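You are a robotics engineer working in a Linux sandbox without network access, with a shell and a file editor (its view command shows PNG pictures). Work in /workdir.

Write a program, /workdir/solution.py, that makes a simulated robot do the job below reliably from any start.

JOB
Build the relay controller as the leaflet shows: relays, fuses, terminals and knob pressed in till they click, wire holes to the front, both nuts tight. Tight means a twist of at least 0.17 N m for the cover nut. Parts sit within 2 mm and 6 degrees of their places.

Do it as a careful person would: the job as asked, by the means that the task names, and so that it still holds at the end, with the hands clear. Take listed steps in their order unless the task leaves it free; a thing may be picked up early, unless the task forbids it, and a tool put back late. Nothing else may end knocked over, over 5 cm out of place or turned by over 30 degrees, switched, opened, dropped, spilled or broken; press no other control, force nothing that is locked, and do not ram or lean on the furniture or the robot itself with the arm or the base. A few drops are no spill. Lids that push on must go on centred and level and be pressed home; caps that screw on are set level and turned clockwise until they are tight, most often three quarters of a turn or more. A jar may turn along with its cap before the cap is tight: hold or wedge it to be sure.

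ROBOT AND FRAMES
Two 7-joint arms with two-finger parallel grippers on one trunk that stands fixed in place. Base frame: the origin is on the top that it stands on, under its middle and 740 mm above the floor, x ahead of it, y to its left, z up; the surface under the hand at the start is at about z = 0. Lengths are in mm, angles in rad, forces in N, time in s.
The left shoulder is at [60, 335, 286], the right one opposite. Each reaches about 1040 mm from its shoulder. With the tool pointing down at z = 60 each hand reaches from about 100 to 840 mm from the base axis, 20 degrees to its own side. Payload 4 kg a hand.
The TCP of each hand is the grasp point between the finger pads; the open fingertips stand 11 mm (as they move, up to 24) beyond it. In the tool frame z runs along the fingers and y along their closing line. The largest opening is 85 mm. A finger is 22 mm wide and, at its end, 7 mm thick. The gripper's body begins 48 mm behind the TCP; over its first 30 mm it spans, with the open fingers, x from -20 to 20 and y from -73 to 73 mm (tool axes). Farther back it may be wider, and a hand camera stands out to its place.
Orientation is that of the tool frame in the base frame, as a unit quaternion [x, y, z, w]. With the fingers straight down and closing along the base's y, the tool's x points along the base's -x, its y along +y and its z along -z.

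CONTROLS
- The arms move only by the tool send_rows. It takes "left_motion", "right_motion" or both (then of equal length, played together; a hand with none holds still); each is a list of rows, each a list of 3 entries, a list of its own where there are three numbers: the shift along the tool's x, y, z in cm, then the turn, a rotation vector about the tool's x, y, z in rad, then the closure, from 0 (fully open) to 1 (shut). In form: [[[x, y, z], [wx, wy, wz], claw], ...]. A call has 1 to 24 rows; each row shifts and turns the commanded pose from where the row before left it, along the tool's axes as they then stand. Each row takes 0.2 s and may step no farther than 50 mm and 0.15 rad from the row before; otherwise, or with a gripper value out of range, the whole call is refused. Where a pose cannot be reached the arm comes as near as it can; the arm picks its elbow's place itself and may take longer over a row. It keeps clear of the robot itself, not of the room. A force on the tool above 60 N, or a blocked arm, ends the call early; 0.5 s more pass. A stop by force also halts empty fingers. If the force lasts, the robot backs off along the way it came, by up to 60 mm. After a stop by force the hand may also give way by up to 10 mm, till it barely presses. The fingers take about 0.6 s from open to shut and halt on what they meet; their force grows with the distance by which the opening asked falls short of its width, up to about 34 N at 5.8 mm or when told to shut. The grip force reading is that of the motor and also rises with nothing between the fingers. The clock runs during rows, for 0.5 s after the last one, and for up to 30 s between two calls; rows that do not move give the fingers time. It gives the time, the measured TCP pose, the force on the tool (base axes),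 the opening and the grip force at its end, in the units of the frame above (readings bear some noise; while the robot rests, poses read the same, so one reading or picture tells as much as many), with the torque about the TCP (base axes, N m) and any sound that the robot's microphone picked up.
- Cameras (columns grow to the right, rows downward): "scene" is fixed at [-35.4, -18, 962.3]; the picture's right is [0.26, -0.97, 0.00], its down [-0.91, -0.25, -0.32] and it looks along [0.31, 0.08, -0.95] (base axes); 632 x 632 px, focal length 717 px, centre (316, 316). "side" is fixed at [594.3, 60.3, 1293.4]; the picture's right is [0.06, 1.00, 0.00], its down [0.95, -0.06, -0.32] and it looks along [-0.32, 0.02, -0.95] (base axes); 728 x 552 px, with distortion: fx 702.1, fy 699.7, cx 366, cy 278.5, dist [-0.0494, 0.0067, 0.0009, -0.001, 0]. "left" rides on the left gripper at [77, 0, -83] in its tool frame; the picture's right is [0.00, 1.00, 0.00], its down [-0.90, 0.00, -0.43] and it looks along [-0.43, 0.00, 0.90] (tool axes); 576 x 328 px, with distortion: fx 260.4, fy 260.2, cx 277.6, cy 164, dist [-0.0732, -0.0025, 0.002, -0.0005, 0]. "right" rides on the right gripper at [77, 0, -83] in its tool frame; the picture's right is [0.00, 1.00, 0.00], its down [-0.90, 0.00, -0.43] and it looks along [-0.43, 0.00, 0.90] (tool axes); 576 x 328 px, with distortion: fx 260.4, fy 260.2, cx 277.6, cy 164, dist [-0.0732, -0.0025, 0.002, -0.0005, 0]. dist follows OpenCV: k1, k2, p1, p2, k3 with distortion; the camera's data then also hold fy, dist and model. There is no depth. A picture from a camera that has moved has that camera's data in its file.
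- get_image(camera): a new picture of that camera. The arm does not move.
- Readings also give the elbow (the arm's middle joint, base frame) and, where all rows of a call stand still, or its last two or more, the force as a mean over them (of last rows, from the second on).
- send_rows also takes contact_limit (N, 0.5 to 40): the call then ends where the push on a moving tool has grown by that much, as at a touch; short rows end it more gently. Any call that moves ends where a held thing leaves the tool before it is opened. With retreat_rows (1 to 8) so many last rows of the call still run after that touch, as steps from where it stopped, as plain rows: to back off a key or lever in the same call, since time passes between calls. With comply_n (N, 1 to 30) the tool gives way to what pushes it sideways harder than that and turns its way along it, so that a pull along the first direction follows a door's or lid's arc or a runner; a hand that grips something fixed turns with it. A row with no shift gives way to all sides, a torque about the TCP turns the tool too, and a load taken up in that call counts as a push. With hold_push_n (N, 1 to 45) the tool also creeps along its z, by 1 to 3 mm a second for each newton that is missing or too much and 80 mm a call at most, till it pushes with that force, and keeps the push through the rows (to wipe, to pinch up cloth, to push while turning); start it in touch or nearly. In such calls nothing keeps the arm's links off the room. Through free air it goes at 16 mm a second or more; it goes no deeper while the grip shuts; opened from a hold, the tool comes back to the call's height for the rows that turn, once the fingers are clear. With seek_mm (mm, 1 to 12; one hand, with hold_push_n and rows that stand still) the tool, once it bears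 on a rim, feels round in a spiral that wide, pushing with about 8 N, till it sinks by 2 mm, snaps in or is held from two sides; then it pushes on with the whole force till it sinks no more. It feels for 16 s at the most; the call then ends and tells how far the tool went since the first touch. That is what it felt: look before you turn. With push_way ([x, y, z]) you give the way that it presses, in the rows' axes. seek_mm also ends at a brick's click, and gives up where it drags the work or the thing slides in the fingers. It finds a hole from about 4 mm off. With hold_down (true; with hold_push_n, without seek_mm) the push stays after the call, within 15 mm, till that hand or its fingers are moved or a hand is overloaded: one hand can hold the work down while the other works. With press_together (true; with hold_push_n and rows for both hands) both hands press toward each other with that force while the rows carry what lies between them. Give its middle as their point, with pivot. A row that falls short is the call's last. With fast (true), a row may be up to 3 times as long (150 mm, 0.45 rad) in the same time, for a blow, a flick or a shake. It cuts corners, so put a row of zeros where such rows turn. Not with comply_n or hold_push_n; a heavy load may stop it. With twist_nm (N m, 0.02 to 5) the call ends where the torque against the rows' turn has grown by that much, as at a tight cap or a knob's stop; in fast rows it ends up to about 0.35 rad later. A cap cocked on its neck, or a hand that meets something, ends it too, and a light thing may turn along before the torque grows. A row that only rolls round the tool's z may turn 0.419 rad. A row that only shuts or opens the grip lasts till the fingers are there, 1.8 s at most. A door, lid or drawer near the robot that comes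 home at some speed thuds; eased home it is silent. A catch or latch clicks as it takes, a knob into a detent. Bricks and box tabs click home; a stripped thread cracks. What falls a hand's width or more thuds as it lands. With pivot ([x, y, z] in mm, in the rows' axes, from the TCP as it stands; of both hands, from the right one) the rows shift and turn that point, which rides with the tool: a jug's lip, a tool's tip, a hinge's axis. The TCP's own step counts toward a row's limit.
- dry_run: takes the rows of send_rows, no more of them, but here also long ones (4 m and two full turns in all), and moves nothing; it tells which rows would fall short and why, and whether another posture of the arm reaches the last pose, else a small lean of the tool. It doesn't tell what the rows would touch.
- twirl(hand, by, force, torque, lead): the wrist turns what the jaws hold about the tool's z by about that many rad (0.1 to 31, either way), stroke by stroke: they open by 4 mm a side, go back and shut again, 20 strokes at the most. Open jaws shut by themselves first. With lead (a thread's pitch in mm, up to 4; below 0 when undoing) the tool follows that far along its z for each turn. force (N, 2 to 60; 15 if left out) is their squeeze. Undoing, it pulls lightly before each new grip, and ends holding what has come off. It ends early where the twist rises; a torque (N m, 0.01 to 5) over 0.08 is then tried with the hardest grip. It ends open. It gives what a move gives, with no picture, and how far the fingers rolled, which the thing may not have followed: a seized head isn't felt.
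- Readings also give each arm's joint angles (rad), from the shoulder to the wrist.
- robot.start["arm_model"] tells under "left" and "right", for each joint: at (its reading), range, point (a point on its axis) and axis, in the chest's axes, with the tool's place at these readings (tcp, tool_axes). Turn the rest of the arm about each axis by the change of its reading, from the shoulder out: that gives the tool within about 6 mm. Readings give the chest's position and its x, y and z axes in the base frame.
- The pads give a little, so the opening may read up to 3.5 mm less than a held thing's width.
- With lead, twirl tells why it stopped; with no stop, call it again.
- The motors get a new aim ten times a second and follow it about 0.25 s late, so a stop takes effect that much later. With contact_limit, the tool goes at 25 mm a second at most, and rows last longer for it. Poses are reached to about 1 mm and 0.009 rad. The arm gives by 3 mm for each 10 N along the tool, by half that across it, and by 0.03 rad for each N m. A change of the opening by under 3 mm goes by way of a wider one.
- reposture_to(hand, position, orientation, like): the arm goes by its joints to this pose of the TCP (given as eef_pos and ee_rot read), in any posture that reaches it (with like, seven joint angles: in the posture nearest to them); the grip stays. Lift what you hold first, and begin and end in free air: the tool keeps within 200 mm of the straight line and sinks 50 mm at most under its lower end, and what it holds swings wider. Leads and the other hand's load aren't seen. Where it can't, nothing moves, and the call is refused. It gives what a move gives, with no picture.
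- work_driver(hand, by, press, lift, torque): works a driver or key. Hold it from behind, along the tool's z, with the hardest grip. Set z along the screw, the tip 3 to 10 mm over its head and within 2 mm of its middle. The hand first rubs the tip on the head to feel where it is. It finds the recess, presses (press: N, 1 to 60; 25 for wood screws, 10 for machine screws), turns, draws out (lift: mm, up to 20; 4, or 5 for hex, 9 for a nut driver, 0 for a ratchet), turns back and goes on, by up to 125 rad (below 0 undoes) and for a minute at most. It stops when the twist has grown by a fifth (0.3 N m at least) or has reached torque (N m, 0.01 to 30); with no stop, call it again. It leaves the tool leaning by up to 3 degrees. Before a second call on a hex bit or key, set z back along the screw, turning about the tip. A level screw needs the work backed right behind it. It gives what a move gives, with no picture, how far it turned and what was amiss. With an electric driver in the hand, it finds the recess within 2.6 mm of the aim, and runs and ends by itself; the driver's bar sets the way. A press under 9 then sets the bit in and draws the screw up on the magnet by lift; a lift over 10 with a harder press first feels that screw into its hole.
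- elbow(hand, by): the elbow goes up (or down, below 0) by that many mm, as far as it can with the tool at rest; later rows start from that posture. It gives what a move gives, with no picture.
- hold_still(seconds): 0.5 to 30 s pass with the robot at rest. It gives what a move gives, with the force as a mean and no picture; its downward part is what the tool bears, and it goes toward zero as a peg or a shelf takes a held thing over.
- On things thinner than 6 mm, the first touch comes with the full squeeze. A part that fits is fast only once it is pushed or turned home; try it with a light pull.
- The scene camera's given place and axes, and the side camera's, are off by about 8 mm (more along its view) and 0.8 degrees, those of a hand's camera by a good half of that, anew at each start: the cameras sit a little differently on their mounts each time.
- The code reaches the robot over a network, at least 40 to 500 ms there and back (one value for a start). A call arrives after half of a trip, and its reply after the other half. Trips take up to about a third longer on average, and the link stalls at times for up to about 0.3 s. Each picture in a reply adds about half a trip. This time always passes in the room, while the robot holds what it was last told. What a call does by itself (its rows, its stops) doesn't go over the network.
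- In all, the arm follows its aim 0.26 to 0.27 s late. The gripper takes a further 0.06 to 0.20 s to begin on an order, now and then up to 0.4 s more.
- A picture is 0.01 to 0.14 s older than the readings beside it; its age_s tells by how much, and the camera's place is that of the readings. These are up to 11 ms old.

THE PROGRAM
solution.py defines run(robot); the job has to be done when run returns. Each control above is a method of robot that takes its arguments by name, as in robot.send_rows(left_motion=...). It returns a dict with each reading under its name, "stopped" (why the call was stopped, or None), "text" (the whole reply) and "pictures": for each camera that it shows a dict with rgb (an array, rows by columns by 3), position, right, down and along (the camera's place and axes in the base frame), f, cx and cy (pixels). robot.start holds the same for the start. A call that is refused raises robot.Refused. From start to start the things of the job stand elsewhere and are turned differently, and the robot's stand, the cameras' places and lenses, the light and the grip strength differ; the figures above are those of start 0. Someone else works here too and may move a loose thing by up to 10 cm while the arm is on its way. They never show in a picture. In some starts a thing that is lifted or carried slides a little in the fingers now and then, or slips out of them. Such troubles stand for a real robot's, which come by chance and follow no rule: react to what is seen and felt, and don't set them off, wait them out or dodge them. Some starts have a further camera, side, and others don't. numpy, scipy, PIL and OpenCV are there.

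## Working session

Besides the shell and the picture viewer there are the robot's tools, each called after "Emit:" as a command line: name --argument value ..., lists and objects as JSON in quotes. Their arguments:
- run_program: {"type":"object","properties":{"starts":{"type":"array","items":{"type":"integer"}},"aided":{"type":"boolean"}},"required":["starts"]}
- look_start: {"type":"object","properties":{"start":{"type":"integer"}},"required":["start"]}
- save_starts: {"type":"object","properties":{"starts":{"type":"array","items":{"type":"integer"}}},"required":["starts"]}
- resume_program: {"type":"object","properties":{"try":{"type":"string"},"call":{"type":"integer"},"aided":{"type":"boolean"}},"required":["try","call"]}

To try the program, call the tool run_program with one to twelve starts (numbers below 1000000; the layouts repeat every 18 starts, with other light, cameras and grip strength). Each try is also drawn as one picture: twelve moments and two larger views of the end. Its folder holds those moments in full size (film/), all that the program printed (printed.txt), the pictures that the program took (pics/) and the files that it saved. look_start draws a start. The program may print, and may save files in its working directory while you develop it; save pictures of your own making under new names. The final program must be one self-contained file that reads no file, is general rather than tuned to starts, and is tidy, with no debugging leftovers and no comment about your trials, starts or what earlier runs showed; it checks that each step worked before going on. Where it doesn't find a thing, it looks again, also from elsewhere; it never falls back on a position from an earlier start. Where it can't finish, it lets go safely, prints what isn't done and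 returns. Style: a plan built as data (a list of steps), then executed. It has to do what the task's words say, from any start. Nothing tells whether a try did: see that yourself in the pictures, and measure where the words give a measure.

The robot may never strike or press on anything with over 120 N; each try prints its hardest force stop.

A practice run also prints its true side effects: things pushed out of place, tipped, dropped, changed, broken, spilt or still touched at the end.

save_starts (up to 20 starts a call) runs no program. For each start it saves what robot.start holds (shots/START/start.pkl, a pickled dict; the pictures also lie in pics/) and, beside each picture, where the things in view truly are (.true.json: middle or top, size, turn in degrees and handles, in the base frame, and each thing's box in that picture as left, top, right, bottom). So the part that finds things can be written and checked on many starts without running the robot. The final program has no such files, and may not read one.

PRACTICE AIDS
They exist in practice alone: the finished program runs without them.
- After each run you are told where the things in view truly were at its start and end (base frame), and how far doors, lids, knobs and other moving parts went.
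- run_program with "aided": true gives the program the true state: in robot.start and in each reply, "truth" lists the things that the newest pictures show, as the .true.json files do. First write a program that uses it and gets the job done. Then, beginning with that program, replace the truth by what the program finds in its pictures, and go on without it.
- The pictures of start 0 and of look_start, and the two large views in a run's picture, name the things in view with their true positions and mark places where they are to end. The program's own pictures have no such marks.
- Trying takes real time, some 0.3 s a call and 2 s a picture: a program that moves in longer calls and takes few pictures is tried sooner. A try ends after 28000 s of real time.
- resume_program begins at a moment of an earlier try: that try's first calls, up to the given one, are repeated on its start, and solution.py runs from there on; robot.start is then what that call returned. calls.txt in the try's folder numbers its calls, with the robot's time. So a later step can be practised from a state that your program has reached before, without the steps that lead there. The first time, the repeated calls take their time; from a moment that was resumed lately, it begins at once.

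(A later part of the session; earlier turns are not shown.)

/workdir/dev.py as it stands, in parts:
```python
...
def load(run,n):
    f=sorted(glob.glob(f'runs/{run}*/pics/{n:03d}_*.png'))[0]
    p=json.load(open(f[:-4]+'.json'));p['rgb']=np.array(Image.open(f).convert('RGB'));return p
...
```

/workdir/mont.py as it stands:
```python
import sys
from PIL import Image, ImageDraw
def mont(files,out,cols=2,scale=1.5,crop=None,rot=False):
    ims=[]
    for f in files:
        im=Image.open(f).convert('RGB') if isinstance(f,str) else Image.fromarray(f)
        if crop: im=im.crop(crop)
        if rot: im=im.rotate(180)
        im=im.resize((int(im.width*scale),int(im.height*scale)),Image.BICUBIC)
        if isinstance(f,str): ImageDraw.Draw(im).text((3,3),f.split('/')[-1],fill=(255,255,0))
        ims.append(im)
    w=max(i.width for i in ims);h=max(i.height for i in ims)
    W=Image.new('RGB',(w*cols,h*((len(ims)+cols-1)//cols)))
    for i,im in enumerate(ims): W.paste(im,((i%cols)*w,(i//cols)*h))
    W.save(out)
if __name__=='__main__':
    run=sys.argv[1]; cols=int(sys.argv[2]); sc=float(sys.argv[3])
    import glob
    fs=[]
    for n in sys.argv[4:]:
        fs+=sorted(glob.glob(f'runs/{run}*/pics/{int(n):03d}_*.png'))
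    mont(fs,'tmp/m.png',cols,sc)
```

View /workdir/tmp/m.png

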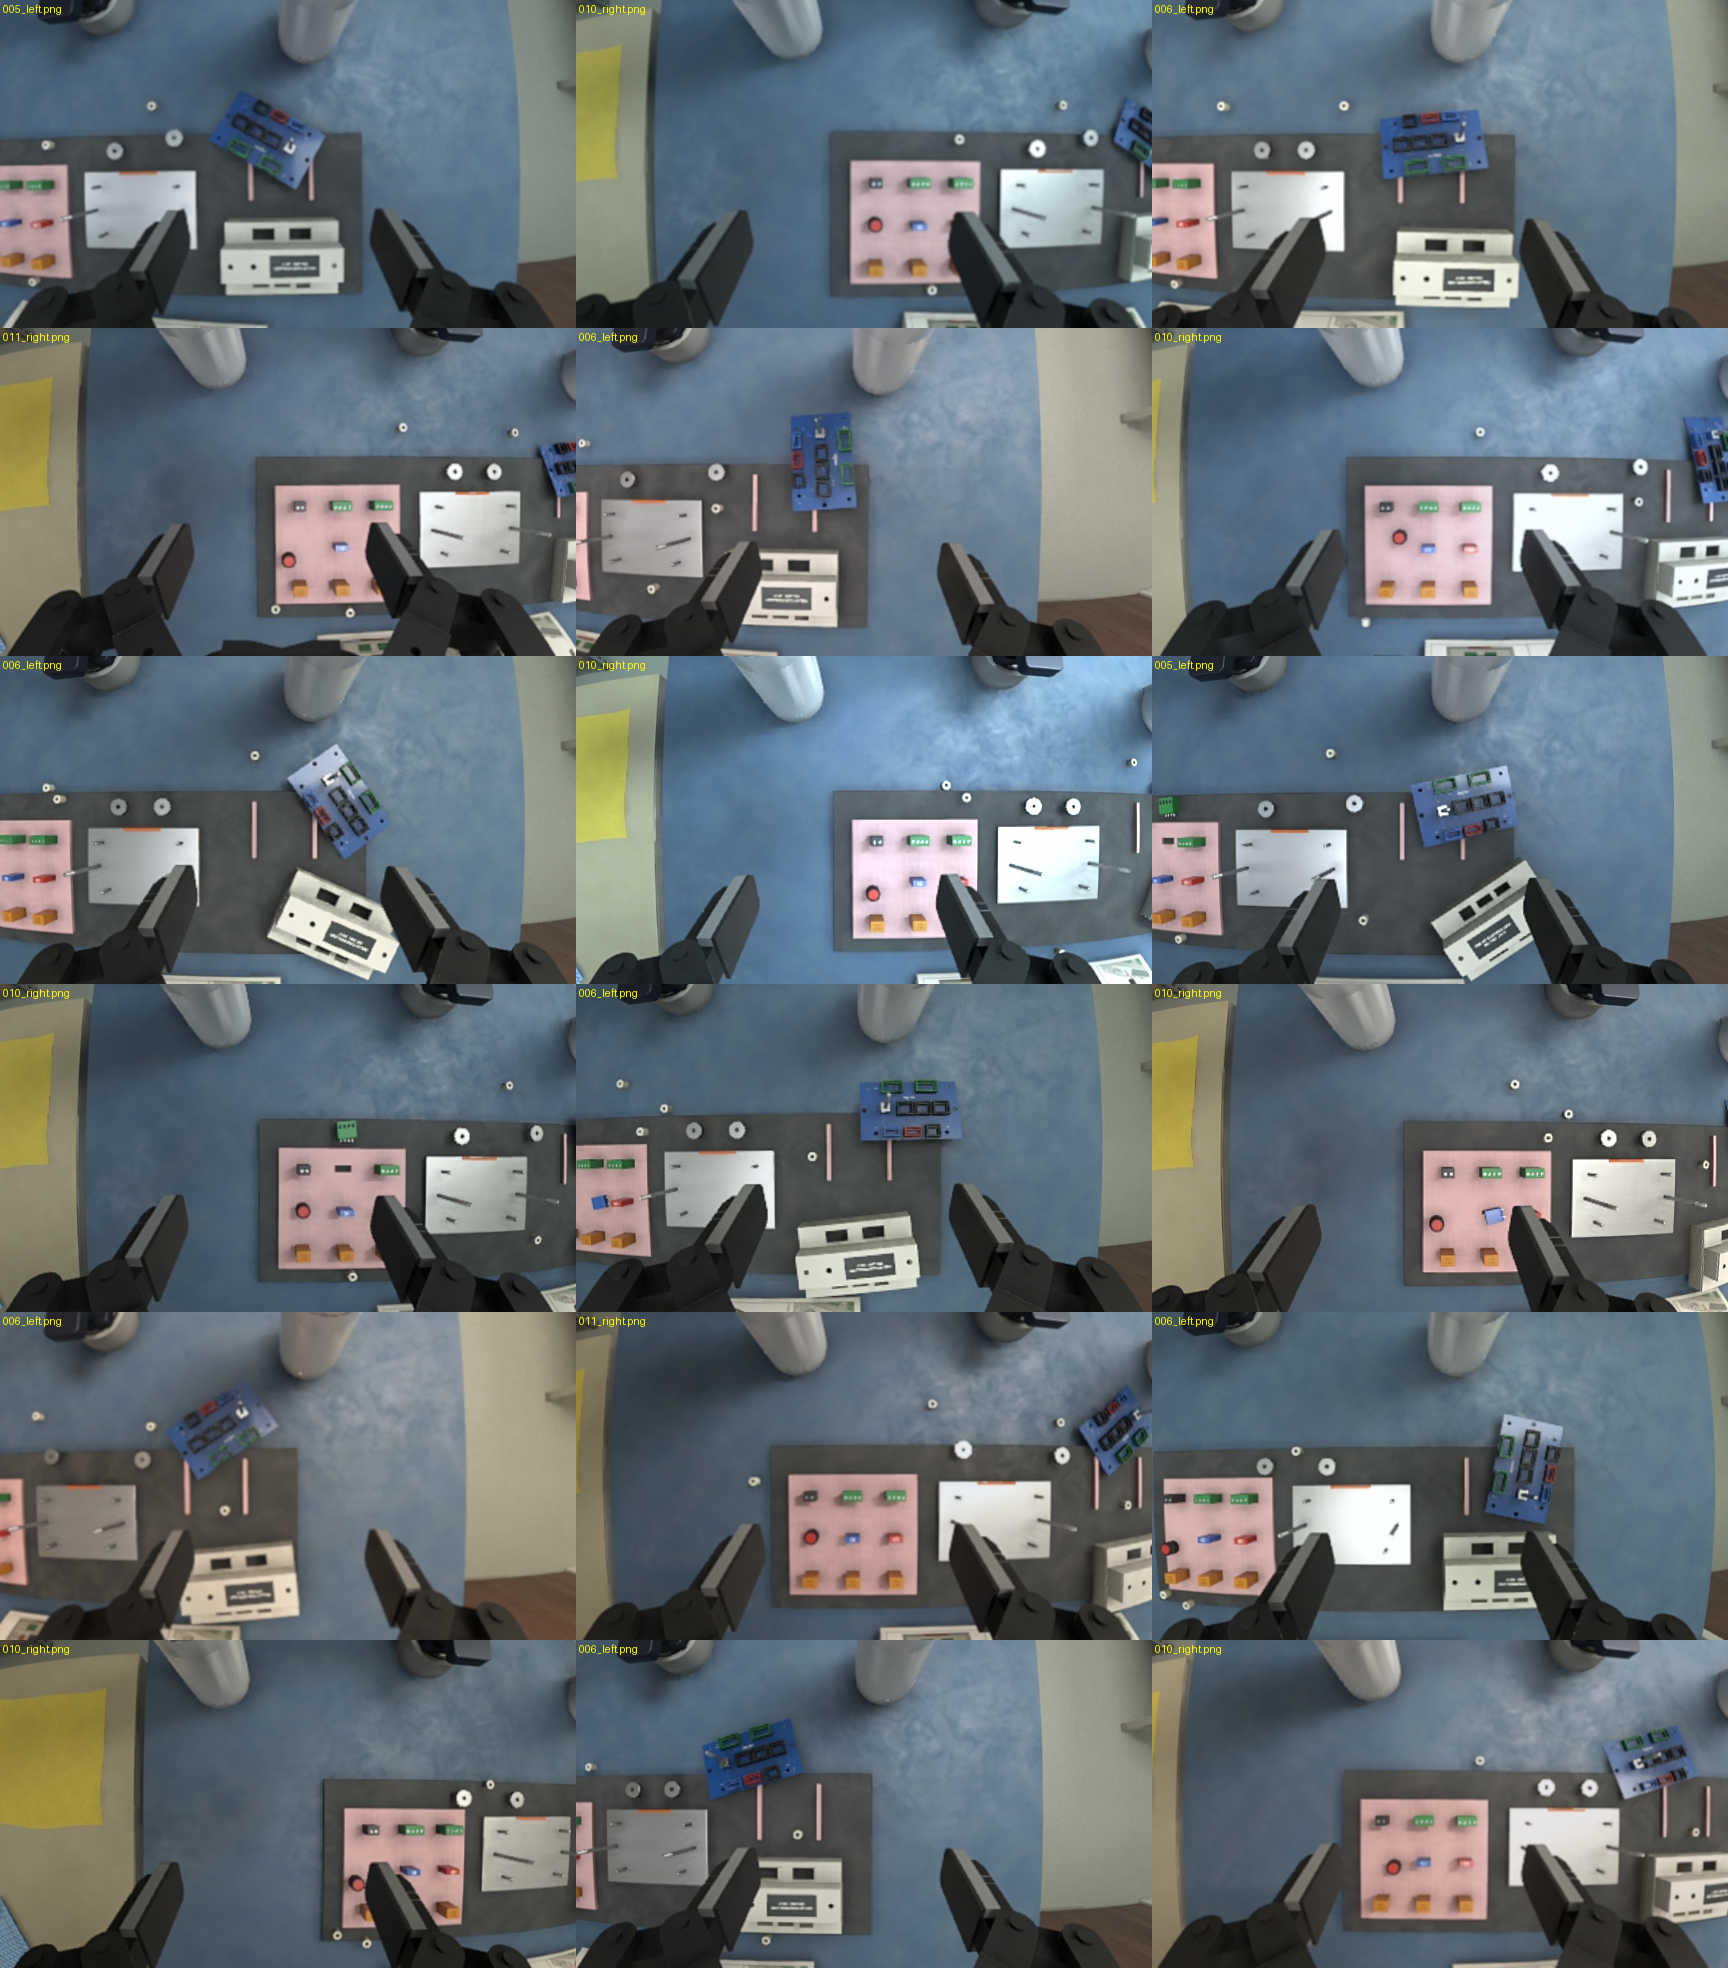

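```bash
cd /workdir; python3 -c "
import pickle,numpy as np
s=pickle.load(open('shots/0/start.pkl','rb'))
for k,v in s.items():
    if k not in('pictures','text','arm_model'): print(k,v)
import pprint
pprint.pprint(s['arm_model'],width=170,compact=True)
for i in range(18):
    s=pickle.load(open(f'shots/{i}/start.pkl','rb'))
    print(i,s['left_eef_pos'],s['left_joint angles'],s['right_eef_pos'],s['right_joint angles'],s['chest position'])
"; cat runs/006_start18/printed.txt | cut -c1-260 | tail -12
```

```text
stopped None
t 0.0
left_eef_pos [421.9, 182.9, 318.2]
left_ee_rot [0.0, 1.0, 0.0, 0.0]
left_contact_force [0.5, -0.1, -0.3]
left_moment [0.01, 0.02, 0.01]
left_grip_width 85.2
left_grip_force 0.0
left_joint angles [-0.051, 0.246, -0.557, 1.58, 0.133, 1.354, 2.62]
left_elbow [159.2, 341.1, 694.5]
right_eef_pos [431.4, -159.8, 292.1]
right_ee_rot [0.0, 1.0, 0.001, 0.0]
right_contact_force [0.5, 0.0, -0.2]
right_moment [0.0, 0.0, -0.01]
right_grip_width 85.2
right_grip_force 0.0
right_joint angles [-0.112, 0.344, -0.74, 1.588, 0.237, 1.3, 2.478]
right_elbow [199.5, -351.2, 682.6]
chest position [0.0, 0.1, 286.0]
chest axes [[1.0, 0.0004, 0.0], [-0.0004, 1.0, 0.0], [0.0, 0.0, 1.0]]
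{'left': {'at': [-0.05061, 0.24609, -0.55641, 1.57935, 0.13212, 1.35385, 2.62044],
          'axis': [[0.0, 0.0, -1.0], [-0.0505, 0.9987, 0.0], [0.2434, 0.0123, 0.9699], [0.4687, 0.8739, -0.1287], [0.8471, -0.486, -0.2151], [0.4976, 0.8674, 0.0],
                   [0.0, -0.0001, -1.0]],
          'point': [[60.0, 330.0, -128.3], [59.7, 335.4, 0.0], [110.6, 344.3, 204.1], [158.8, 341.3, 408.9], [332.4, 234.5, 364.9], [422.0, 182.8, 342.1],
                    [421.9, 182.7, 174.7]],
          'range': [[-3.05433, 3.05433], [-2.19911, 2.19911], [-3.05433, 3.05433], [0.03491, 2.53073], [-3.05433, 3.05433], [-2.04204, 2.04204], [-3.05433, 3.05433]],
          'slides': [False, False, False, False, False, False, False],
          'tcp': [421.9, 182.7, 32.6],
          'tool_axes': [[-1.0, -0.0003, 0.0], [-0.0003, 1.0, -0.0001], [0.0, -0.0001, -1.0]]},
 'right': {'at': [-0.11118, 0.34331, -0.74054, 1.58877, 0.23754, 1.30097, 2.47819],
           'axis': [[0.0, 0.0, 1.0], [0.111, 0.9938, 0.0], [-0.3345, 0.0374, -0.9417], [-0.5494, 0.8041, 0.2271], [-0.7595, -0.5939, 0.2653], [-0.6159, 0.7878, 0.0002],
                    [-0.0009, -0.0009, 1.0]],
           'point': [[60.0, -330.0, -128.3], [59.4, -335.3, 0.0], [129.1, -349.5, 198.1], [195.9, -352.3, 397.7], [350.7, -223.4, 343.8], [431.1, -160.3, 315.7],
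                     [431.1, -160.0, 148.3]],
           'range': [[-3.05433, 3.05433], [-2.19911, 2.19911], [-3.05433, 3.05433], [0.03491, 2.53073], [-3.05433, 3.05433], [-2.04204, 2.04204], [-3.05433, 3.05433]],
           'slides': [False, False, False, False, False, False, False],
           'tcp': [431.2, -159.9, 6.2],
           'tool_axes': [[-1.0, -0.0001, -0.0009], [-0.0001, 1.0, 0.0009], [0.0009, 0.0009, -1.0]]}}
0 [421.9, 182.9, 318.2] [-0.051, 0.246, -0.557, 1.58, 0.133, 1.354, 2.62] [431.4, -159.8, 292.1] [-0.112, 0.344, -0.74, 1.588, 0.237, 1.3, 2.478] [0.0, 0.1, 286.0]
1 [420.1, 187.4, 297.4] [-0.075, 0.253, -0.572, 1.642, 0.141, 1.288, 2.618] [502.9, -206.6, 263.3] [-0.276, 0.541, -0.887, 1.484, 0.426, 1.316, 2.496] [-0.0, -0.1, 285.9]
2 [366.4, 84.7, 349.6] [0.41, 0.211, -0.332, 1.494, 0.068, 1.447, 2.398] [463.4, -411.5, 344.6] [0.67, 0.44, 1.344, 1.491, -0.428, 1.546, -2.48] [-0.1, -0.1, 285.6]
3 [414.6, 199.2, 276.1] [-0.108, 0.251, -0.578, 1.719, 0.145, 1.215, 2.635] [487.9, -239.5, 281.3] [-0.457, 0.536, -1.068, 1.517, 0.475, 1.368, 2.494] [-0.0, 0.0, 285.8]
4 [434.3, 151.3, 310.6] [0.051, 0.307, -0.536, 1.527, 0.159, 1.351, 2.541] [501.7, -208.9, 299.6] [-0.307, 0.531, -0.956, 1.403, 0.429, 1.428, 2.499] [0.1, -0.2, 285.7]
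5 [369.5, 69.5, 354.8] [0.389, 0.246, -0.407, 1.442, 0.098, 1.473, 2.347] [472.0, -269.5, 327.5] [-0.648, 0.574, -1.354, 1.466, 0.56, 1.541, 2.457] [-0.1, 0.1, 285.9]
6 [542.5, 34.1, 286.8] [0.401, 0.668, -0.321, 1.0, 0.197, 1.501, 2.47] [510.5, -430.9, 288.9] [0.414, 0.511, 1.033, 1.464, -0.44, 1.412, -2.51] [0.2, 0.2, 285.9]
7 [477.2, 260.1, 301.6] [-0.506, 0.463, -1.03, 1.513, 0.401, 1.393, 2.594] [433.6, -153.7, 250.3] [-0.077, 0.393, -0.721, 1.667, 0.278, 1.187, 2.429] [0.0, 0.1, 285.8]
8 [543.4, 10.8, 331.4] [0.464, 0.705, -0.314, 0.784, 0.202, 1.674, 2.457] [489.3, -457.4, 330.0] [0.314, 0.417, 0.937, 1.405, -0.333, 1.484, -2.532] [0.1, -0.0, 286.0]
9 [375.5, 25.3, 267.9] [0.82, 0.342, 0.075, 1.569, -0.028, 1.23, 2.402] [534.3, -449.6, 282.8] [0.302, 0.56, 0.948, 1.379, -0.452, 1.428, -2.505] [0.1, 0.1, 285.8]
10 [413.1, 201.0, 335.8] [-0.576, 0.49, -1.435, 1.562, 0.487, 1.515, 2.271] [432.2, -157.8, 272.8] [-0.079, 0.356, -0.703, 1.628, 0.243, 1.244, 2.47] [0.1, 0.1, 285.8]
11 [431.4, 159.2, 271.8] [-0.117, 0.368, -0.759, 1.632, 0.265, 1.248, 2.449] [492.1, -231.0, 275.8] [-0.44, 0.567, -1.093, 1.51, 0.51, 1.374, 2.452] [0.1, -0.2, 285.8]
12 [373.3, -48.2, 281.9] [0.878, 0.456, 0.003, 1.347, -0.002, 1.337, 2.265] [420.3, -445.5, 281.4] [0.272, 0.225, 0.73, 1.742, -0.157, 1.236, -2.646] [0.1, 0.2, 285.9]
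13 [454.0, 299.2, 316.3] [-0.794, 0.684, -1.587, 1.559, 0.684, 1.588, 2.36] [451.4, -87.5, 300.9] [0.229, 0.419, -0.497, 1.4, 0.199, 1.372, 2.414] [-0.1, -0.0, 285.7]
14 [366.6, 84.2, 333.3] [0.428, 0.216, -0.311, 1.539, 0.066, 1.396, 2.398] [452.4, -301.1, 334.8] [-0.803, 0.578, -1.482, 1.517, 0.576, 1.567, 2.478] [0.1, -0.2, 285.9]
15 [368.4, 75.8, 338.7] [0.438, 0.232, -0.321, 1.504, 0.073, 1.417, 2.379] [488.4, -312.1, 287.1] [-0.675, 0.55, -1.161, 1.529, 0.508, 1.396, 2.621] [0.1, 0.0, 285.9]
16 [404.1, 219.6, 324.2] [-0.679, 0.564, -1.587, 1.635, 0.564, 1.524, 2.201] [358.5, -114.1, 354.8] [0.215, 0.164, -0.489, 1.546, 0.077, 1.45, 2.435] [-0.0, 0.1, 285.8]
17 [375.5, 21.0, 276.1] [0.764, 0.346, -0.01, 1.536, 0.003, 1.26, 2.365] [473.0, -499.4, 266.4] [0.127, 0.421, 0.768, 1.562, -0.3, 1.279, -2.457] [-0.1, -0.0, 285.9]
  look 0 survey [480.7 281.1 399.3] [-0.003 -0.004 -1.   ] [-0.     1.    -0.004]
l go [293.955 280.    291.995] -> [294.2, 278.8, 292.4] [0.001, 0.976, 0.003, -0.216] F [0.9, -0.2, 0.2] w 85.2 0.0 None t 4.7 [] ["left joints allow a turn about the tool's z of"]
  look 1 survey [259.8 279.6 400.5] [ 0.007  0.005 -1.   ] [0.002 1.    0.005]
r go [ 513.955 -240.     291.995] -> [513.7, -241.3, 290.5] [0.001, 0.975, -0.006, -0.224] F [0.0, 0.9, -0.3] w 85.4 0.0 None t 6.0 [] ["right joints allow a turn about the tool's z of"]
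  look 2 survey [ 480.9 -241.1  398.8] [-0.006 -0.011 -1.   ] [-0.001  1.    -0.011]
r go [ 293.955 -240.     291.995] -> [293.2, -237.9, 291.3] [0.003, 0.976, 0.001, -0.216] F [-1.0, -0.1, -0.2] w 85.4 0.0 None t 7.8 [] ["right joints allow a turn about the tool's z of"]
  look 3 survey [ 258.8 -239.5  398.6] [ 0.008  0.002 -1.   ] [0.004 1.    0.002]
l go [330. 380. 330.] -> [328.9, 380.7, 330.2] [-0.003, 0.975, -0.004, -0.22] F [0.0, 0.6, 0.6] w 85.2 0.1 None t 9.1 [] ["left joints allow a turn about the tool's z of"]
r go [293.955  20.    291.995] -> [293.0, 18.9, 293.2] [-0.001, 0.976, 0.004, -0.22] F [0.1, 0.0, -0.2] w 85.4 0.1 None t 11.7 [] ["right joints allow a turn about the tool's z of"]
  look 4 survey [259.   16.9 400.5] [ 0.002  0.007 -1.   ] [-0.001  1.     0.007]
r go [483.955  20.    291.995] -> [476.0, 21.0, 292.5] [-0.002, 0.975, 0.0, -0.221] F [0.4, -0.1, 0.2] w 85.4 0.2 None t 14.9 ['right hand out of reach, approached as far as the arm can: row 4 (row 4: joint 6 at its end (1 is at the shoulder); short by 8.0 mm 
  look 5 survey [442.8  19.5 400.5] [-0.002  0.001 -1.   ] [-0.004  1.     0.001]
```

```bash
mkdir -p /workdir/src && cd /workdir && cat > src/a_geometry.py <<'EOF'
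import cv2
import numpy as np
from scipy.spatial import cKDTree
from scipy.spatial.transform import Rotation

# ---------------------------------------------------------------- geometry

X, Y, Z = np.eye(3)
inv = np.linalg.inv
norm = np.linalg.norm
rad = np.radians


class Trouble(Exception):
    """An attempt at a step has failed; the step may be tried again."""


def unit(v):
    return v / np.maximum(norm(v, axis=-1, keepdims=True), 1e-9)


def turn(vector):
    return Rotation.from_rotvec(vector).as_matrix()


def turn_vector(R):
    return Rotation.from_matrix(R[:3, :3]).as_rotvec()


def frame(position=(0, 0, 0), R=np.eye(3)):
    T = np.eye(4)
    T[:3, :3] = R
    T[:3, 3] = position
    return T


def level(position, yaw):
    return frame(position, turn(yaw * Z))


def shifted(T, by):
    return frame(T[:3, 3] + by, T[:3, :3])


def apply(T, points):
    return np.asarray(points, float) @ T[:3, :3].T + T[:3, 3]


def yaw_of(T):
    return np.arctan2(T[1, 0] - T[0, 1], T[0, 0] + T[1, 1])


def tilt_of(T):
    return np.arccos(np.clip(T[2, 2], -1, 1))


def gap(A, B):
    """Distance and angle between two poses."""
    return norm(A[:3, 3] - B[:3, 3]), norm(turn_vector(A[:3, :3].T @ B[:3, :3]))


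def swing(a, b):
    """The least rotation that takes direction a to direction b."""
    axis = np.cross(a, b)
    return turn(unit(axis) * np.arctan2(norm(axis), a @ b))


def downward(yaw, lean=0.0):
    """Tool pointing down; at yaw 0 its camera is on the robot's side. Lean lifts the camera."""
    return turn(yaw * Z) @ turn((np.pi + lean) * Y)

EOF
cat > src/c_hand.py <<'EOF'

# ---------------------------------------------------------------- arms

SHOULDER = np.array([60.0, 330.0, 286.0])
UPPER_ARM, FOREARM, WRIST_TO_TCP = 420.8, 314.3, 309.5
JOINT_LOW = np.array([-3.05, -2.19, -3.05, 0.25, -3.05, -2.04, -3.05])
JOINT_HIGH = np.array([3.05, 2.19, 3.05, 2.53, 3.05, 2.04, 3.05])
MIRROR = np.diag([1.0, -1.0, 1.0, 1.0])
STILL = [0.0, 0.0, 0.0]


def posture(side, T, swivel=0.25):
    """Joint angles that reach T with the elbow up and a little outward; None if out of reach."""
    if side == "right":
        T = MIRROR @ T @ MIRROR
    reach = T[:3, 3] - WRIST_TO_TCP * T[:3, 2] - SHOULDER
    d = norm(reach)
    if not 120 < d < UPPER_ARM + FOREARM - 1:
        return None
    along = (UPPER_ARM ** 2 - FOREARM ** 2 + d * d) / (2 * d)
    u = reach / d
    out = turn(-swivel * u) @ unit(Z - u[2] * u)
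    upper = (along * u + np.sqrt(UPPER_ARM ** 2 - along ** 2) * out) / UPPER_ARM
    fore = (reach - UPPER_ARM * upper) / FOREARM
    hinge = unit(np.cross(upper, fore))
    A = np.column_stack([np.cross(hinge, upper), hinge, upper])
    B = np.column_stack([np.cross(hinge, fore), hinge, fore]).T @ T[:3, :3]
    s = 1 if A[2, 0] < 0 else -1
    return np.array([-np.arctan2(s * A[1, 2], s * A[0, 2]), s * np.arccos(A[2, 2]),
                     np.arctan2(s * A[2, 1], -s * A[2, 0]), np.arccos(upper @ fore),
                     np.arctan2(B[1, 2], B[0, 2]), np.arccos(np.clip(B[2, 2], -1, 1)),
                     np.arctan2(-B[2, 1], B[2, 0])])


class Hand:
    """One arm with its gripper and camera."""

    def __init__(self, robot, side):
        self.robot, self.side = robot, side
        self.reading = robot.start
        self.aim = self.pose
        self.claw = 0.0

    def read(self, name):
        return np.array(self.reading[f"{self.side}_{name}"], float)

    @property
    def pose(self):
        return frame(self.read("eef_pos"), Rotation.from_quat(self.read("ee_rot")).as_matrix())

    @property
    def width(self):
        return float(self.read("grip_width"))

    def send(self, rows, **options):
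        self.reading = self.robot.send_rows(**{f"{self.side}_motion": rows}, **options)
        return self.reading

    def follow(self, poses, **options):
        rows, at = [], self.aim
        for T in poses:
            step = inv(at) @ T
            rows.append([(step[:3, 3] / 10).tolist(), turn_vector(step).tolist(), self.claw])
            at = T
        for i in range(0, len(rows), 24):
            self.send(rows[i:i + 24], **options)
            if self.reading["stopped"] or "out of reach" in self.reading["text"]:
                self.aim = self.pose
                return False
        self.aim = at
        return True

    def move(self, T, pace=40.0, **options):
        distance, angle = gap(self.aim, T)
        n = int(max(1, np.ceil(distance / pace), np.ceil(angle / 0.14)))
        spin = turn_vector(T[:3, :3] @ self.aim[:3, :3].T)
        line = [frame(self.aim[:3, 3] + k * (T[:3, 3] - self.aim[:3, 3]), turn(k * spin) @ self.aim[:3, :3])
                for k in np.arange(1, n + 1) / n]
        return self.follow(line, **options)

    def open_to(self, width):
        self.claw = float(np.clip(1 - width / 85, 0, 1))
        self.send([[STILL, STILL, self.claw]])
EOF
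cat > src/x_debug.py <<'EOF'

import pickle, time
np.set_printoptions(precision=2, suppress=True, linewidth=200)
LOGF = []
def log(*a):
    if not LOGF: LOGF.append(open('log.txt', 'w'))
    print(*a, file=LOGF[0], flush=True)
def extra(r):
    return [x for x in r['text'].split('\n') if not x.startswith(('t:', 'left_', 'right_', 'chest', 'left joints', 'right joints'))]
PICS = []
def snap(h, tag):
    r = h.robot.get_image(camera=h.side)
    PICS.append((tag, h.side, r['pictures'][h.side], {k: v for k, v in h.reading.items() if k not in ('pictures',)}))
def dump(): pickle.dump(PICS, open('pics.pkl', 'wb'))
EOF
cat > /tmp/t.py <<'EOF'
import pickle
exec(open('src/a_geometry.py').read()+open('src/c_hand.py').read())
np.set_printoptions(precision=2,suppress=True)
for i in (0,2,13):
    s=pickle.load(open(f'shots/{i}/start.pkl','rb'))
    for sd in('left','right'):
        T=frame(s[sd+'_eef_pos'],Rotation.from_quat(s[sd+'_ee_rot']).as_matrix())
        print(sd,np.array(s[sd+'_joint angles']),posture(sd,T,0),posture(sd,T,.25))
EOF
python3 /tmp/t.py
```

```text
left [-0.05  0.25 -0.56  1.58  0.13  1.35  2.62] [ 0.39  0.2   0.    1.6  -0.    1.34  2.76] [-0.23  0.26 -0.8   1.6   0.19  1.36  2.55]
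right [-0.11  0.34 -0.74  1.59  0.24  1.3   2.48] [ 0.43  0.26  0.    1.61 -0.    1.28  2.71] [-0.09  0.31 -0.69  1.61  0.2   1.3   2.5 ]
left [ 0.41  0.21 -0.33  1.49  0.07  1.45  2.4 ] [ 0.68  0.19  0.    1.5  -0.    1.44  2.47] [ 0.06  0.25 -0.8   1.5   0.18  1.46  2.27]
right [ 0.67  0.44  1.34  1.49 -0.43  1.55 -2.48] [-0.2   0.24 -0.    1.46  0.    1.44 -2.94] [-0.71  0.29 -0.7   1.46  0.19  1.46 -3.13]
left [-0.79  0.68 -1.59  1.56  0.68  1.59  2.36] [ 0.08  0.21 -0.    1.59  0.    1.34  3.06] [-0.51  0.27 -0.77  1.59  0.19  1.36  2.86]
right [ 0.23  0.42 -0.5   1.4   0.2   1.37  2.41] [ 0.55  0.37 -0.    1.41  0.    1.35  2.59] [ 0.21  0.41 -0.53  1.41  0.21  1.37  2.4 ]
```

```bash
cd /workdir && cat > /tmp/main.py <<'EOF'

def state(h, tag):
    e = h.pose[:3, 3] - h.aim[:3, 3]
    log(h.side[0], tag, h.pose[:3, 3], 'err', e, 'ang %.3f' % gap(h.pose, h.aim)[1], 'q', h.read('joint angles'), 'F', h.read('contact_force'), 'w', h.width, 't', h.reading['t'], extra(h.reading))
def repost(h, T):
    q = posture(h.side, T)
    try:
        h.reading = h.robot.reposture_to(hand=h.side, position=T[:3, 3].tolist(), orientation=Rotation.from_matrix(T[:3, :3]).as_quat().tolist(), like=q.tolist())
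        h.aim = T
    except h.robot.Refused as e: log('refused', e)
    log('   like', q); state(h, 'repost')
def run(robot):
    L, R = Hand(robot, 'left'), Hand(robot, 'right')
    L.move(frame((350, 350, 250), downward(rad(0)))); state(L, 'park')
    for p, yaw in (((330, 10, 110), -90), ((294, 132, 110), -180), ((366, 18, 110), -90), ((330, 60, 110), 0)):
        T = frame(p, downward(rad(yaw)))
        R.move(T); state(R, 'go')
        R.send([[STILL, STILL, 0]]); state(R, 'still')
        for k in range(5):
            e = T[:3, 3] - R.pose[:3, 3]
            R.move(shifted(R.aim, e)); log('    left', T[:3, 3] - R.pose[:3, 3], 'cmd off', R.aim[:3, 3] - T[:3, 3])
        log('   nominal', posture('right', T))
    repost(R, frame((350, -250, 250), downward(rad(-180))))
    R.move(shifted(R.aim, -20 * Z)); state(R, 'after')
    # handover geometry
    H = np.array([350, 0, 260.])
    A = frame(H, downward(rad(90), rad(-45)))
    log(A)
    A2 = frame(H, turn(rad(-45) * X) @ downward(rad(-90)))
    A3 = frame(H, turn(rad(-45) * X) @ downward(rad(90)))
    log(A2, A3, posture('left', A2), posture('left', A3))
    A = A2 if A2[2, 0] < 0 else A3
    L.open_to(28)
    repost(L, A @ frame((0, 0, -22)))
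    B = frame(H, turn(rad(45) * X) @ downward(rad(0)))
    R.open_to(26)
    repost(R, B @ frame((0, 0, -150)))
    snap(R, 'far'); snap(L, 'far')
    for d in (100, 80, 60, 50, 45, 40, 37):
        R.move(B @ frame((0, 0, -d)), contact_limit=5); state(R, 'near %d' % d)
        if d in (80, 37): snap(R, 'near'); snap(L, 'near')
    robot.get_image(camera='scene')
    R.move(B @ frame((0, 0, -150)))
    # gripper silhouette: right hand looks at the left hand
    repost(R, frame((350, -250, 300), downward(rad(-90))))
    repost(L, frame((350, 100, 250), downward(rad(0))))
    Rv = turn(rad(65) * X) @ downward(rad(90 - 180))
    for Rv in (turn(rad(65) * X) @ downward(rad(90)), ):
        log(Rv)
        repost(R, frame((350, -60, 280), Rv))
    snap(R, 'side')
    L.move(frame((350, 100, 250), downward(rad(90)))); state(L, 'turn'); snap(R, 'front28')
    L.open_to(12); snap(R, 'front12')
    L.open_to(85); snap(R, 'front85')
    L.move(frame((350, 100, 250), downward(rad(180)))); snap(R, 'side2')
    L.move(frame((350, 130, 250), downward(rad(270)))); snap(R, 'camside')
    dump()
EOF
cat src/a_geometry.py src/c_hand.py src/x_debug.py /tmp/main.py > solution.py; python3 -c "
exec(open('solution.py').read())
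print(turn(rad(65) * X) @ downward(rad(90)), posture('right',frame((350, -60, 280),turn(rad(65) * X) @ downward(rad(90)))))
print(turn(rad(65) * X) @ downward(rad(-90)))
"
```

```text
[[-0.   -1.    0.  ]
 [-0.42  0.    0.91]
 [-0.91  0.   -0.42]] [-0.54  0.39 -0.64  2.3  -1.25  0.97 -0.63]
[[-0.    1.    0.  ]
 [ 0.42  0.    0.91]
 [ 0.91  0.   -0.42]]
```

```bash
cd /workdir && sed -i 's/frame((350, -60, 280), Rv)/frame((350, -30, 335), Rv)/' /tmp/main.py && cat src/a_geometry.py src/c_hand.py src/x_debug.py /tmp/main.py > solution.py
```

```text
(no output)
```

Emit:
run_program --starts '[0]'

```text
start 0: the program ran to its end; ended at 143 s after 64 calls; force stops 0; side effects: none; picture: runs/007_start0/film.png
truly, at the start (base frame, mm): spacer middle [473.0, 72.0, 6.0], turned -90.0 degrees; spacer middle [228.0, -83.0, 14.0], turned 159.0 degrees; spacer middle [449.0, -120.0, 14.0], turned 155.0 degrees; spacer middle [171.0, 89.0, 6.0], turned -34.0 degrees; controller board middle [218.0, 265.0, 43.0], turned 60.0 degrees; controller cover middle [396.0, 285.0, 37.0], turned -90.0 degrees; plug-in relay middle [410.0, -85.0, 26.0], turned -90.0 degrees; plug-in relay middle [410.0, -145.0, 26.0], turned -90.0 degrees; plug-in relay middle [410.0, -205.0, 26.0], turned -90.0 degrees; green terminal middle [290.0, -85.0, 25.0], turned -90.0 degrees; green terminal middle [290.0, -145.0, 25.0], turned -90.0 degrees; supply terminal middle [290.0, -205.0, 25.0], turned -90.0 degrees; red fuse middle [350.0, -85.0, 24.0], turned -90.0 degrees; blue fuse middle [350.0, -145.0, 24.0], turned -90.0 degrees; cover nut middle [222.0, 128.0, 15.0], turned -169.0 degrees; cover nut middle [240.0, 36.0, 15.0], turned -90.0 degrees
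truly, at the end (base frame, mm): spacer middle [473.0, 72.0, 6.0], turned -90.0 degrees; spacer middle [228.0, -83.0, 14.0], turned 159.0 degrees; spacer middle [449.0, -120.0, 14.0], turned 155.0 degrees; spacer middle [171.0, 89.0, 6.0], turned -34.0 degrees; controller board middle [218.0, 265.0, 43.0], turned 60.0 degrees; controller cover middle [396.0, 285.0, 37.0], turned -90.0 degrees; plug-in relay middle [410.0, -85.0, 26.0], turned -90.0 degrees; plug-in relay middle [410.0, -145.0, 26.0], turned -90.0 degrees; plug-in relay middle [410.0, -205.0, 26.0], turned -90.0 degrees; green terminal middle [290.0, -85.0, 25.0], turned -90.0 degrees; green terminal middle [290.0, -145.0, 25.0], turned -90.0 degrees; supply terminal middle [290.0, -205.0, 25.0], turned -90.0 degrees; red fuse middle [350.0, -85.0, 24.0], turned -90.0 degrees; blue fuse middle [350.0, -145.0, 24.0], turned -90.0 degrees; cover nut middle [222.0, 128.0, 15.0], turned -169.0 degrees; cover nut middle [240.0, 36.0, 15.0], turned -90.0 degrees
```

```bash
cd /workdir; cut -c1-420 runs/007_start0/log.txt; python3 -c "
import pickle
from mont import mont
P=pickle.load(open('runs/007_start0/pics.pkl','rb'))
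mont([p[2]['rgb'] for p in P[4:]],'tmp/m.png',2,1.3)"
```

```text
l park [352.3 351.  250.6] err [2.3 1.  0.6] ang 0.002 q [-1.12  0.13 -1.14  2.    0.14  1.09  3.06] F [-0.8  0.4 -0.9] w 85.2 t 2.6 []
r go [328.9   8.3 108.3] err [-1.1 -1.7 -1.7] ang 0.008 q [ 0.7   0.56 -0.29  1.83  0.23  0.78  0.46] F [-0.3 -0.3  0.1] w 85.2 t 6.1 []
r still [329.4   8.3 109. ] err [-0.6 -1.7 -1. ] ang 0.005 q [ 0.69  0.56 -0.29  1.84  0.23  0.78  0.46] F [ 0.5  0.2 -0.2] w 85.2 t 7.2 []
    left [ 0.2 -0.9 -0.4] cmd off [0.6 1.7 1. ]
    left [ 0.1  0.5 -0.1] cmd off [0.8 0.8 0.6]
    left [ 0.1  0.4 -0.1] cmd off [0.9 1.3 0.5]
    left [-0.6 -1.1  0. ] cmd off [1.  1.7 0.4]
    left [ 0.2  0.2 -0.1] cmd off [0.4 0.6 0.4]
   nominal [ 0.59  0.58 -0.45  1.84  0.34  0.8   0.36]
r go [293.4 132.  109.5] err [-0.6  0.  -0.5] ang 0.004 q [ 1.18  0.69  0.13  1.53 -0.1   0.93 -1.01] F [ 0.7 -0.6  0.1] w 85.2 t 16.2 []
r still [293.6 131.8 109.5] err [-0.4 -0.2 -0.5] ang 0.004 q [ 1.18  0.69  0.13  1.53 -0.1   0.93 -1.01] F [-0.7  0.2  0.2] w 85.2 t 17.3 []
    left [0.4 0.2 0.5] cmd off [0.4 0.2 0.5]
    left [-0.5 -0.2 -0.7] cmd off [0.8 0.4 1. ]
    left [-0.2  0.1  0.7] cmd off [0.3 0.2 0.3]
    left [-0.1 -1.1 -0.3] cmd off [0.1 0.3 1. ]
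    left [-0.6  0.6 -0.1] cmd off [-0.  -0.8  0.7]
   nominal [ 0.88  0.72 -0.37  1.53  0.3   0.95 -1.34]
r go [365.6  17.6 109.7] err [-0.4 -0.4 -0.3] ang 0.005 q [ 0.64  0.62 -0.31  1.72  0.24  0.84  0.51] F [ 0.5  0.2 -0.2] w 85.2 t 26.4 []
r still [365.4  17.8 109.9] err [-0.6 -0.2 -0.1] ang 0.004 q [ 0.64  0.62 -0.31  1.72  0.24  0.84  0.51] F [ 0.2 -0.6  0.5] w 85.2 t 27.6 []
    left [-0.5 -0.1  0.1] cmd off [0.6 0.2 0.1]
    left [-0.5 -0.2  0.1] cmd off [0.1 0.1 0.2]
    left [-0.1 -0.2 -0.9] cmd off [-0.4 -0.1  0.3]
    left [0.8 0.3 0.4] cmd off [-0.5 -0.3 -0.6]
    left [-0.2  0.   0.6] cmd off [ 0.3  0.  -0.2]
   nominal [ 0.57  0.63 -0.42  1.74  0.32  0.85  0.43]
r go [328.7  59.4 109.2] err [-1.3 -0.6 -0.8] ang 0.002 q [ 0.53  0.73 -0.7   1.68  0.57  0.94  1.69] F [-0.4  0.5 -0.1] w 85.2 t 36.5 []
r still [329.1  59.5 109.6] err [-0.9 -0.5 -0.4] ang 0.004 q [ 0.53  0.73 -0.7   1.68  0.56  0.94  1.69] F [ 0.7 -0.8  0. ] w 85.2 t 37.7 []
    left [-0.5  0.4  0.3] cmd off [0.9 0.5 0.4]
    left [ 0.  -0.6  0.8] cmd off [0.4 0.9 0.7]
    left [-0.9 -0.8 -0.5] cmd off [0.4 0.3 1.5]
    left [ 0.4  0.6 -0.1] cmd off [-0.5 -0.5  1. ]
    left [0.5 0.6 0. ] cmd off [-0.1  0.1  0.9]
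   nominal [ 0.7   0.64 -0.41  1.7   0.32  0.87  1.9 ]
   like [-0.92  0.19 -1.37  2.    0.21  1.11 -0.53]
r repost [ 350.3 -249.7  249.9] err [ 0.3  0.3 -0.1] ang 0.003 q [-0.82  0.22 -1.26  1.97  0.24  1.11 -0.54] F [-0.5  0.3  0. ] w 85.2 t 51.2 []
r after [ 349.4 -249.7  229.9] err [-0.6  0.3 -0.1] ang 0.005 q [-0.76  0.26 -1.22  2.02  0.28  1.05 -0.59] F [0.1 0.3 0.2] w 85.2 t 52.3 []
[[ -0.    -1.     0.   350.  ]
 [ -0.71   0.     0.71   0.  ]
 [ -0.71   0.    -0.71 260.  ]
 [  0.     0.     0.     1.  ]]
[[ -0.     1.     0.   350.  ]
 [  0.71   0.    -0.71   0.  ]
 [ -0.71  -0.    -0.71 260.  ]
 [  0.     0.     0.     1.  ]] [[ -0.    -1.     0.   350.  ]
 [ -0.71   0.    -0.71   0.  ]
 [  0.71  -0.    -0.71 260.  ]
 [  0.     0.     0.     1.  ]] [-0.33  0.28 -0.85  2.14 -0.9   0.63 -1.33] [-0.33  0.28 -0.85  2.14 -0.9   0.63  1.81]
   like [-0.48  0.25 -0.95  2.12 -0.84  0.69 -1.38]
l repost [350.3  15.7 275.5] err [ 0.3   0.14 -0.06] ang 0.006 q [-0.43  0.27 -0.89  2.11 -0.84  0.69 -1.35] F [-0.1  0.1 -0.5] w 27.6 t 67.9 []
   like [ 1.68 -0.17  1.49  1.97 -0.67  1.12 -3.05]
r repost [ 350.  -106.4  365.9] err [ 0.   -0.33 -0.17] ang 0.004 q [ 1.47 -0.15  1.34  2.   -0.7   1.17 -2.98] F [-0.4  0.1  0.4] w 25.9 t 77.7 []
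r near 100 [350.8 -72.4 331.4] err [ 0.8  -1.69  0.69] ang 0.004 q [ 1.4   0.07  1.37  2.07 -0.94  1.22 -2.75] F [ 0.7  0.7 -0.4] w 25.9 t 82.0 []
r near 80 [349.6 -58.2 315.8] err [-0.4  -1.63 -0.77] ang 0.003 q [ 1.39  0.15  1.38  2.1  -1.02  1.24 -2.68] F [-0.1  0.7  1.1] w 25.9 t 83.7 []
r near 60 [349.  -44.9 301.7] err [-1.   -2.47 -0.73] ang 0.003 q [ 1.36  0.2   1.34  2.13 -1.08  1.23 -2.63] F [0.5 0.3 0.7] w 25.9 t 86.6 []
r near 50 [349.5 -37.5 294.4] err [-0.5  -2.14 -0.96] ang 0.004 q [ 1.35  0.23  1.32  2.14 -1.12  1.23 -2.61] F [-1.2 -0.2 -0.3] w 25.9 t 88.0 []
r near 45 [350.3 -33.6 290.8] err [ 0.3  -1.78 -1.02] ang 0.003 q [ 1.34  0.25  1.31  2.14 -1.14  1.23 -2.6 ] F [ 0.  -0.1  0.3] w 25.9 t 89.0 []
r near 40 [350.5 -30.1 288. ] err [ 0.5  -1.82 -0.28] ang 0.003 q [ 1.33  0.26  1.29  2.14 -1.15  1.23 -2.59] F [1.3 1.2 1.1] w 25.9 t 90.2 []
r near 37 [349.9 -27.8 286. ] err [-0.1  -1.64 -0.16] ang 0.004 q [ 1.33  0.27  1.29  2.15 -1.16  1.23 -2.59] F [-0.4 -0.4  0.4] w 25.9 t 91.4 []
   like [ 1.96 -0.17  1.51  1.88  0.18  1.28  1.06]
r repost [ 349.8 -250.1  299.4] err [-0.2 -0.1 -0.6] ang 0.005 q [ 1.81 -0.17  1.4   1.91  0.18  1.27  1.1 ] F [ 0.5  0.1 -0.4] w 25.9 t 107.5 []
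   like [ 0.03  0.28 -0.81  1.82  0.22  1.14  2.23]
l repost [350.  100.  250.4] err [0.  0.  0.4] ang 0.006 q [ 0.03  0.31 -0.83  1.79  0.25  1.15  2.2 ] F [-0.3  0.3  0.4] w 27.6 t 118.9 []
[[-0.   -1.    0.  ]
 [-0.42  0.    0.91]
 [-0.91  0.   -0.42]]
   like [-0.66  0.28 -0.88  2.22 -1.23  0.97 -0.88]
r repost [350.  -29.6 335.1] err [0.  0.4 0.1] ang 0.004 q [-0.62  0.29 -0.83  2.19 -1.22  0.98 -0.88] F [ 0.9 -1.3  0.2] w 25.9 t 126.2 []
l turn [350.1  99.6 250.3] err [ 0.1 -0.4  0.3] ang 0.005 q [ 0.27  0.25 -0.5   1.8   0.13  1.12  0.75] F [0.1 1.  0.6] w 27.6 t 130.2 []
```

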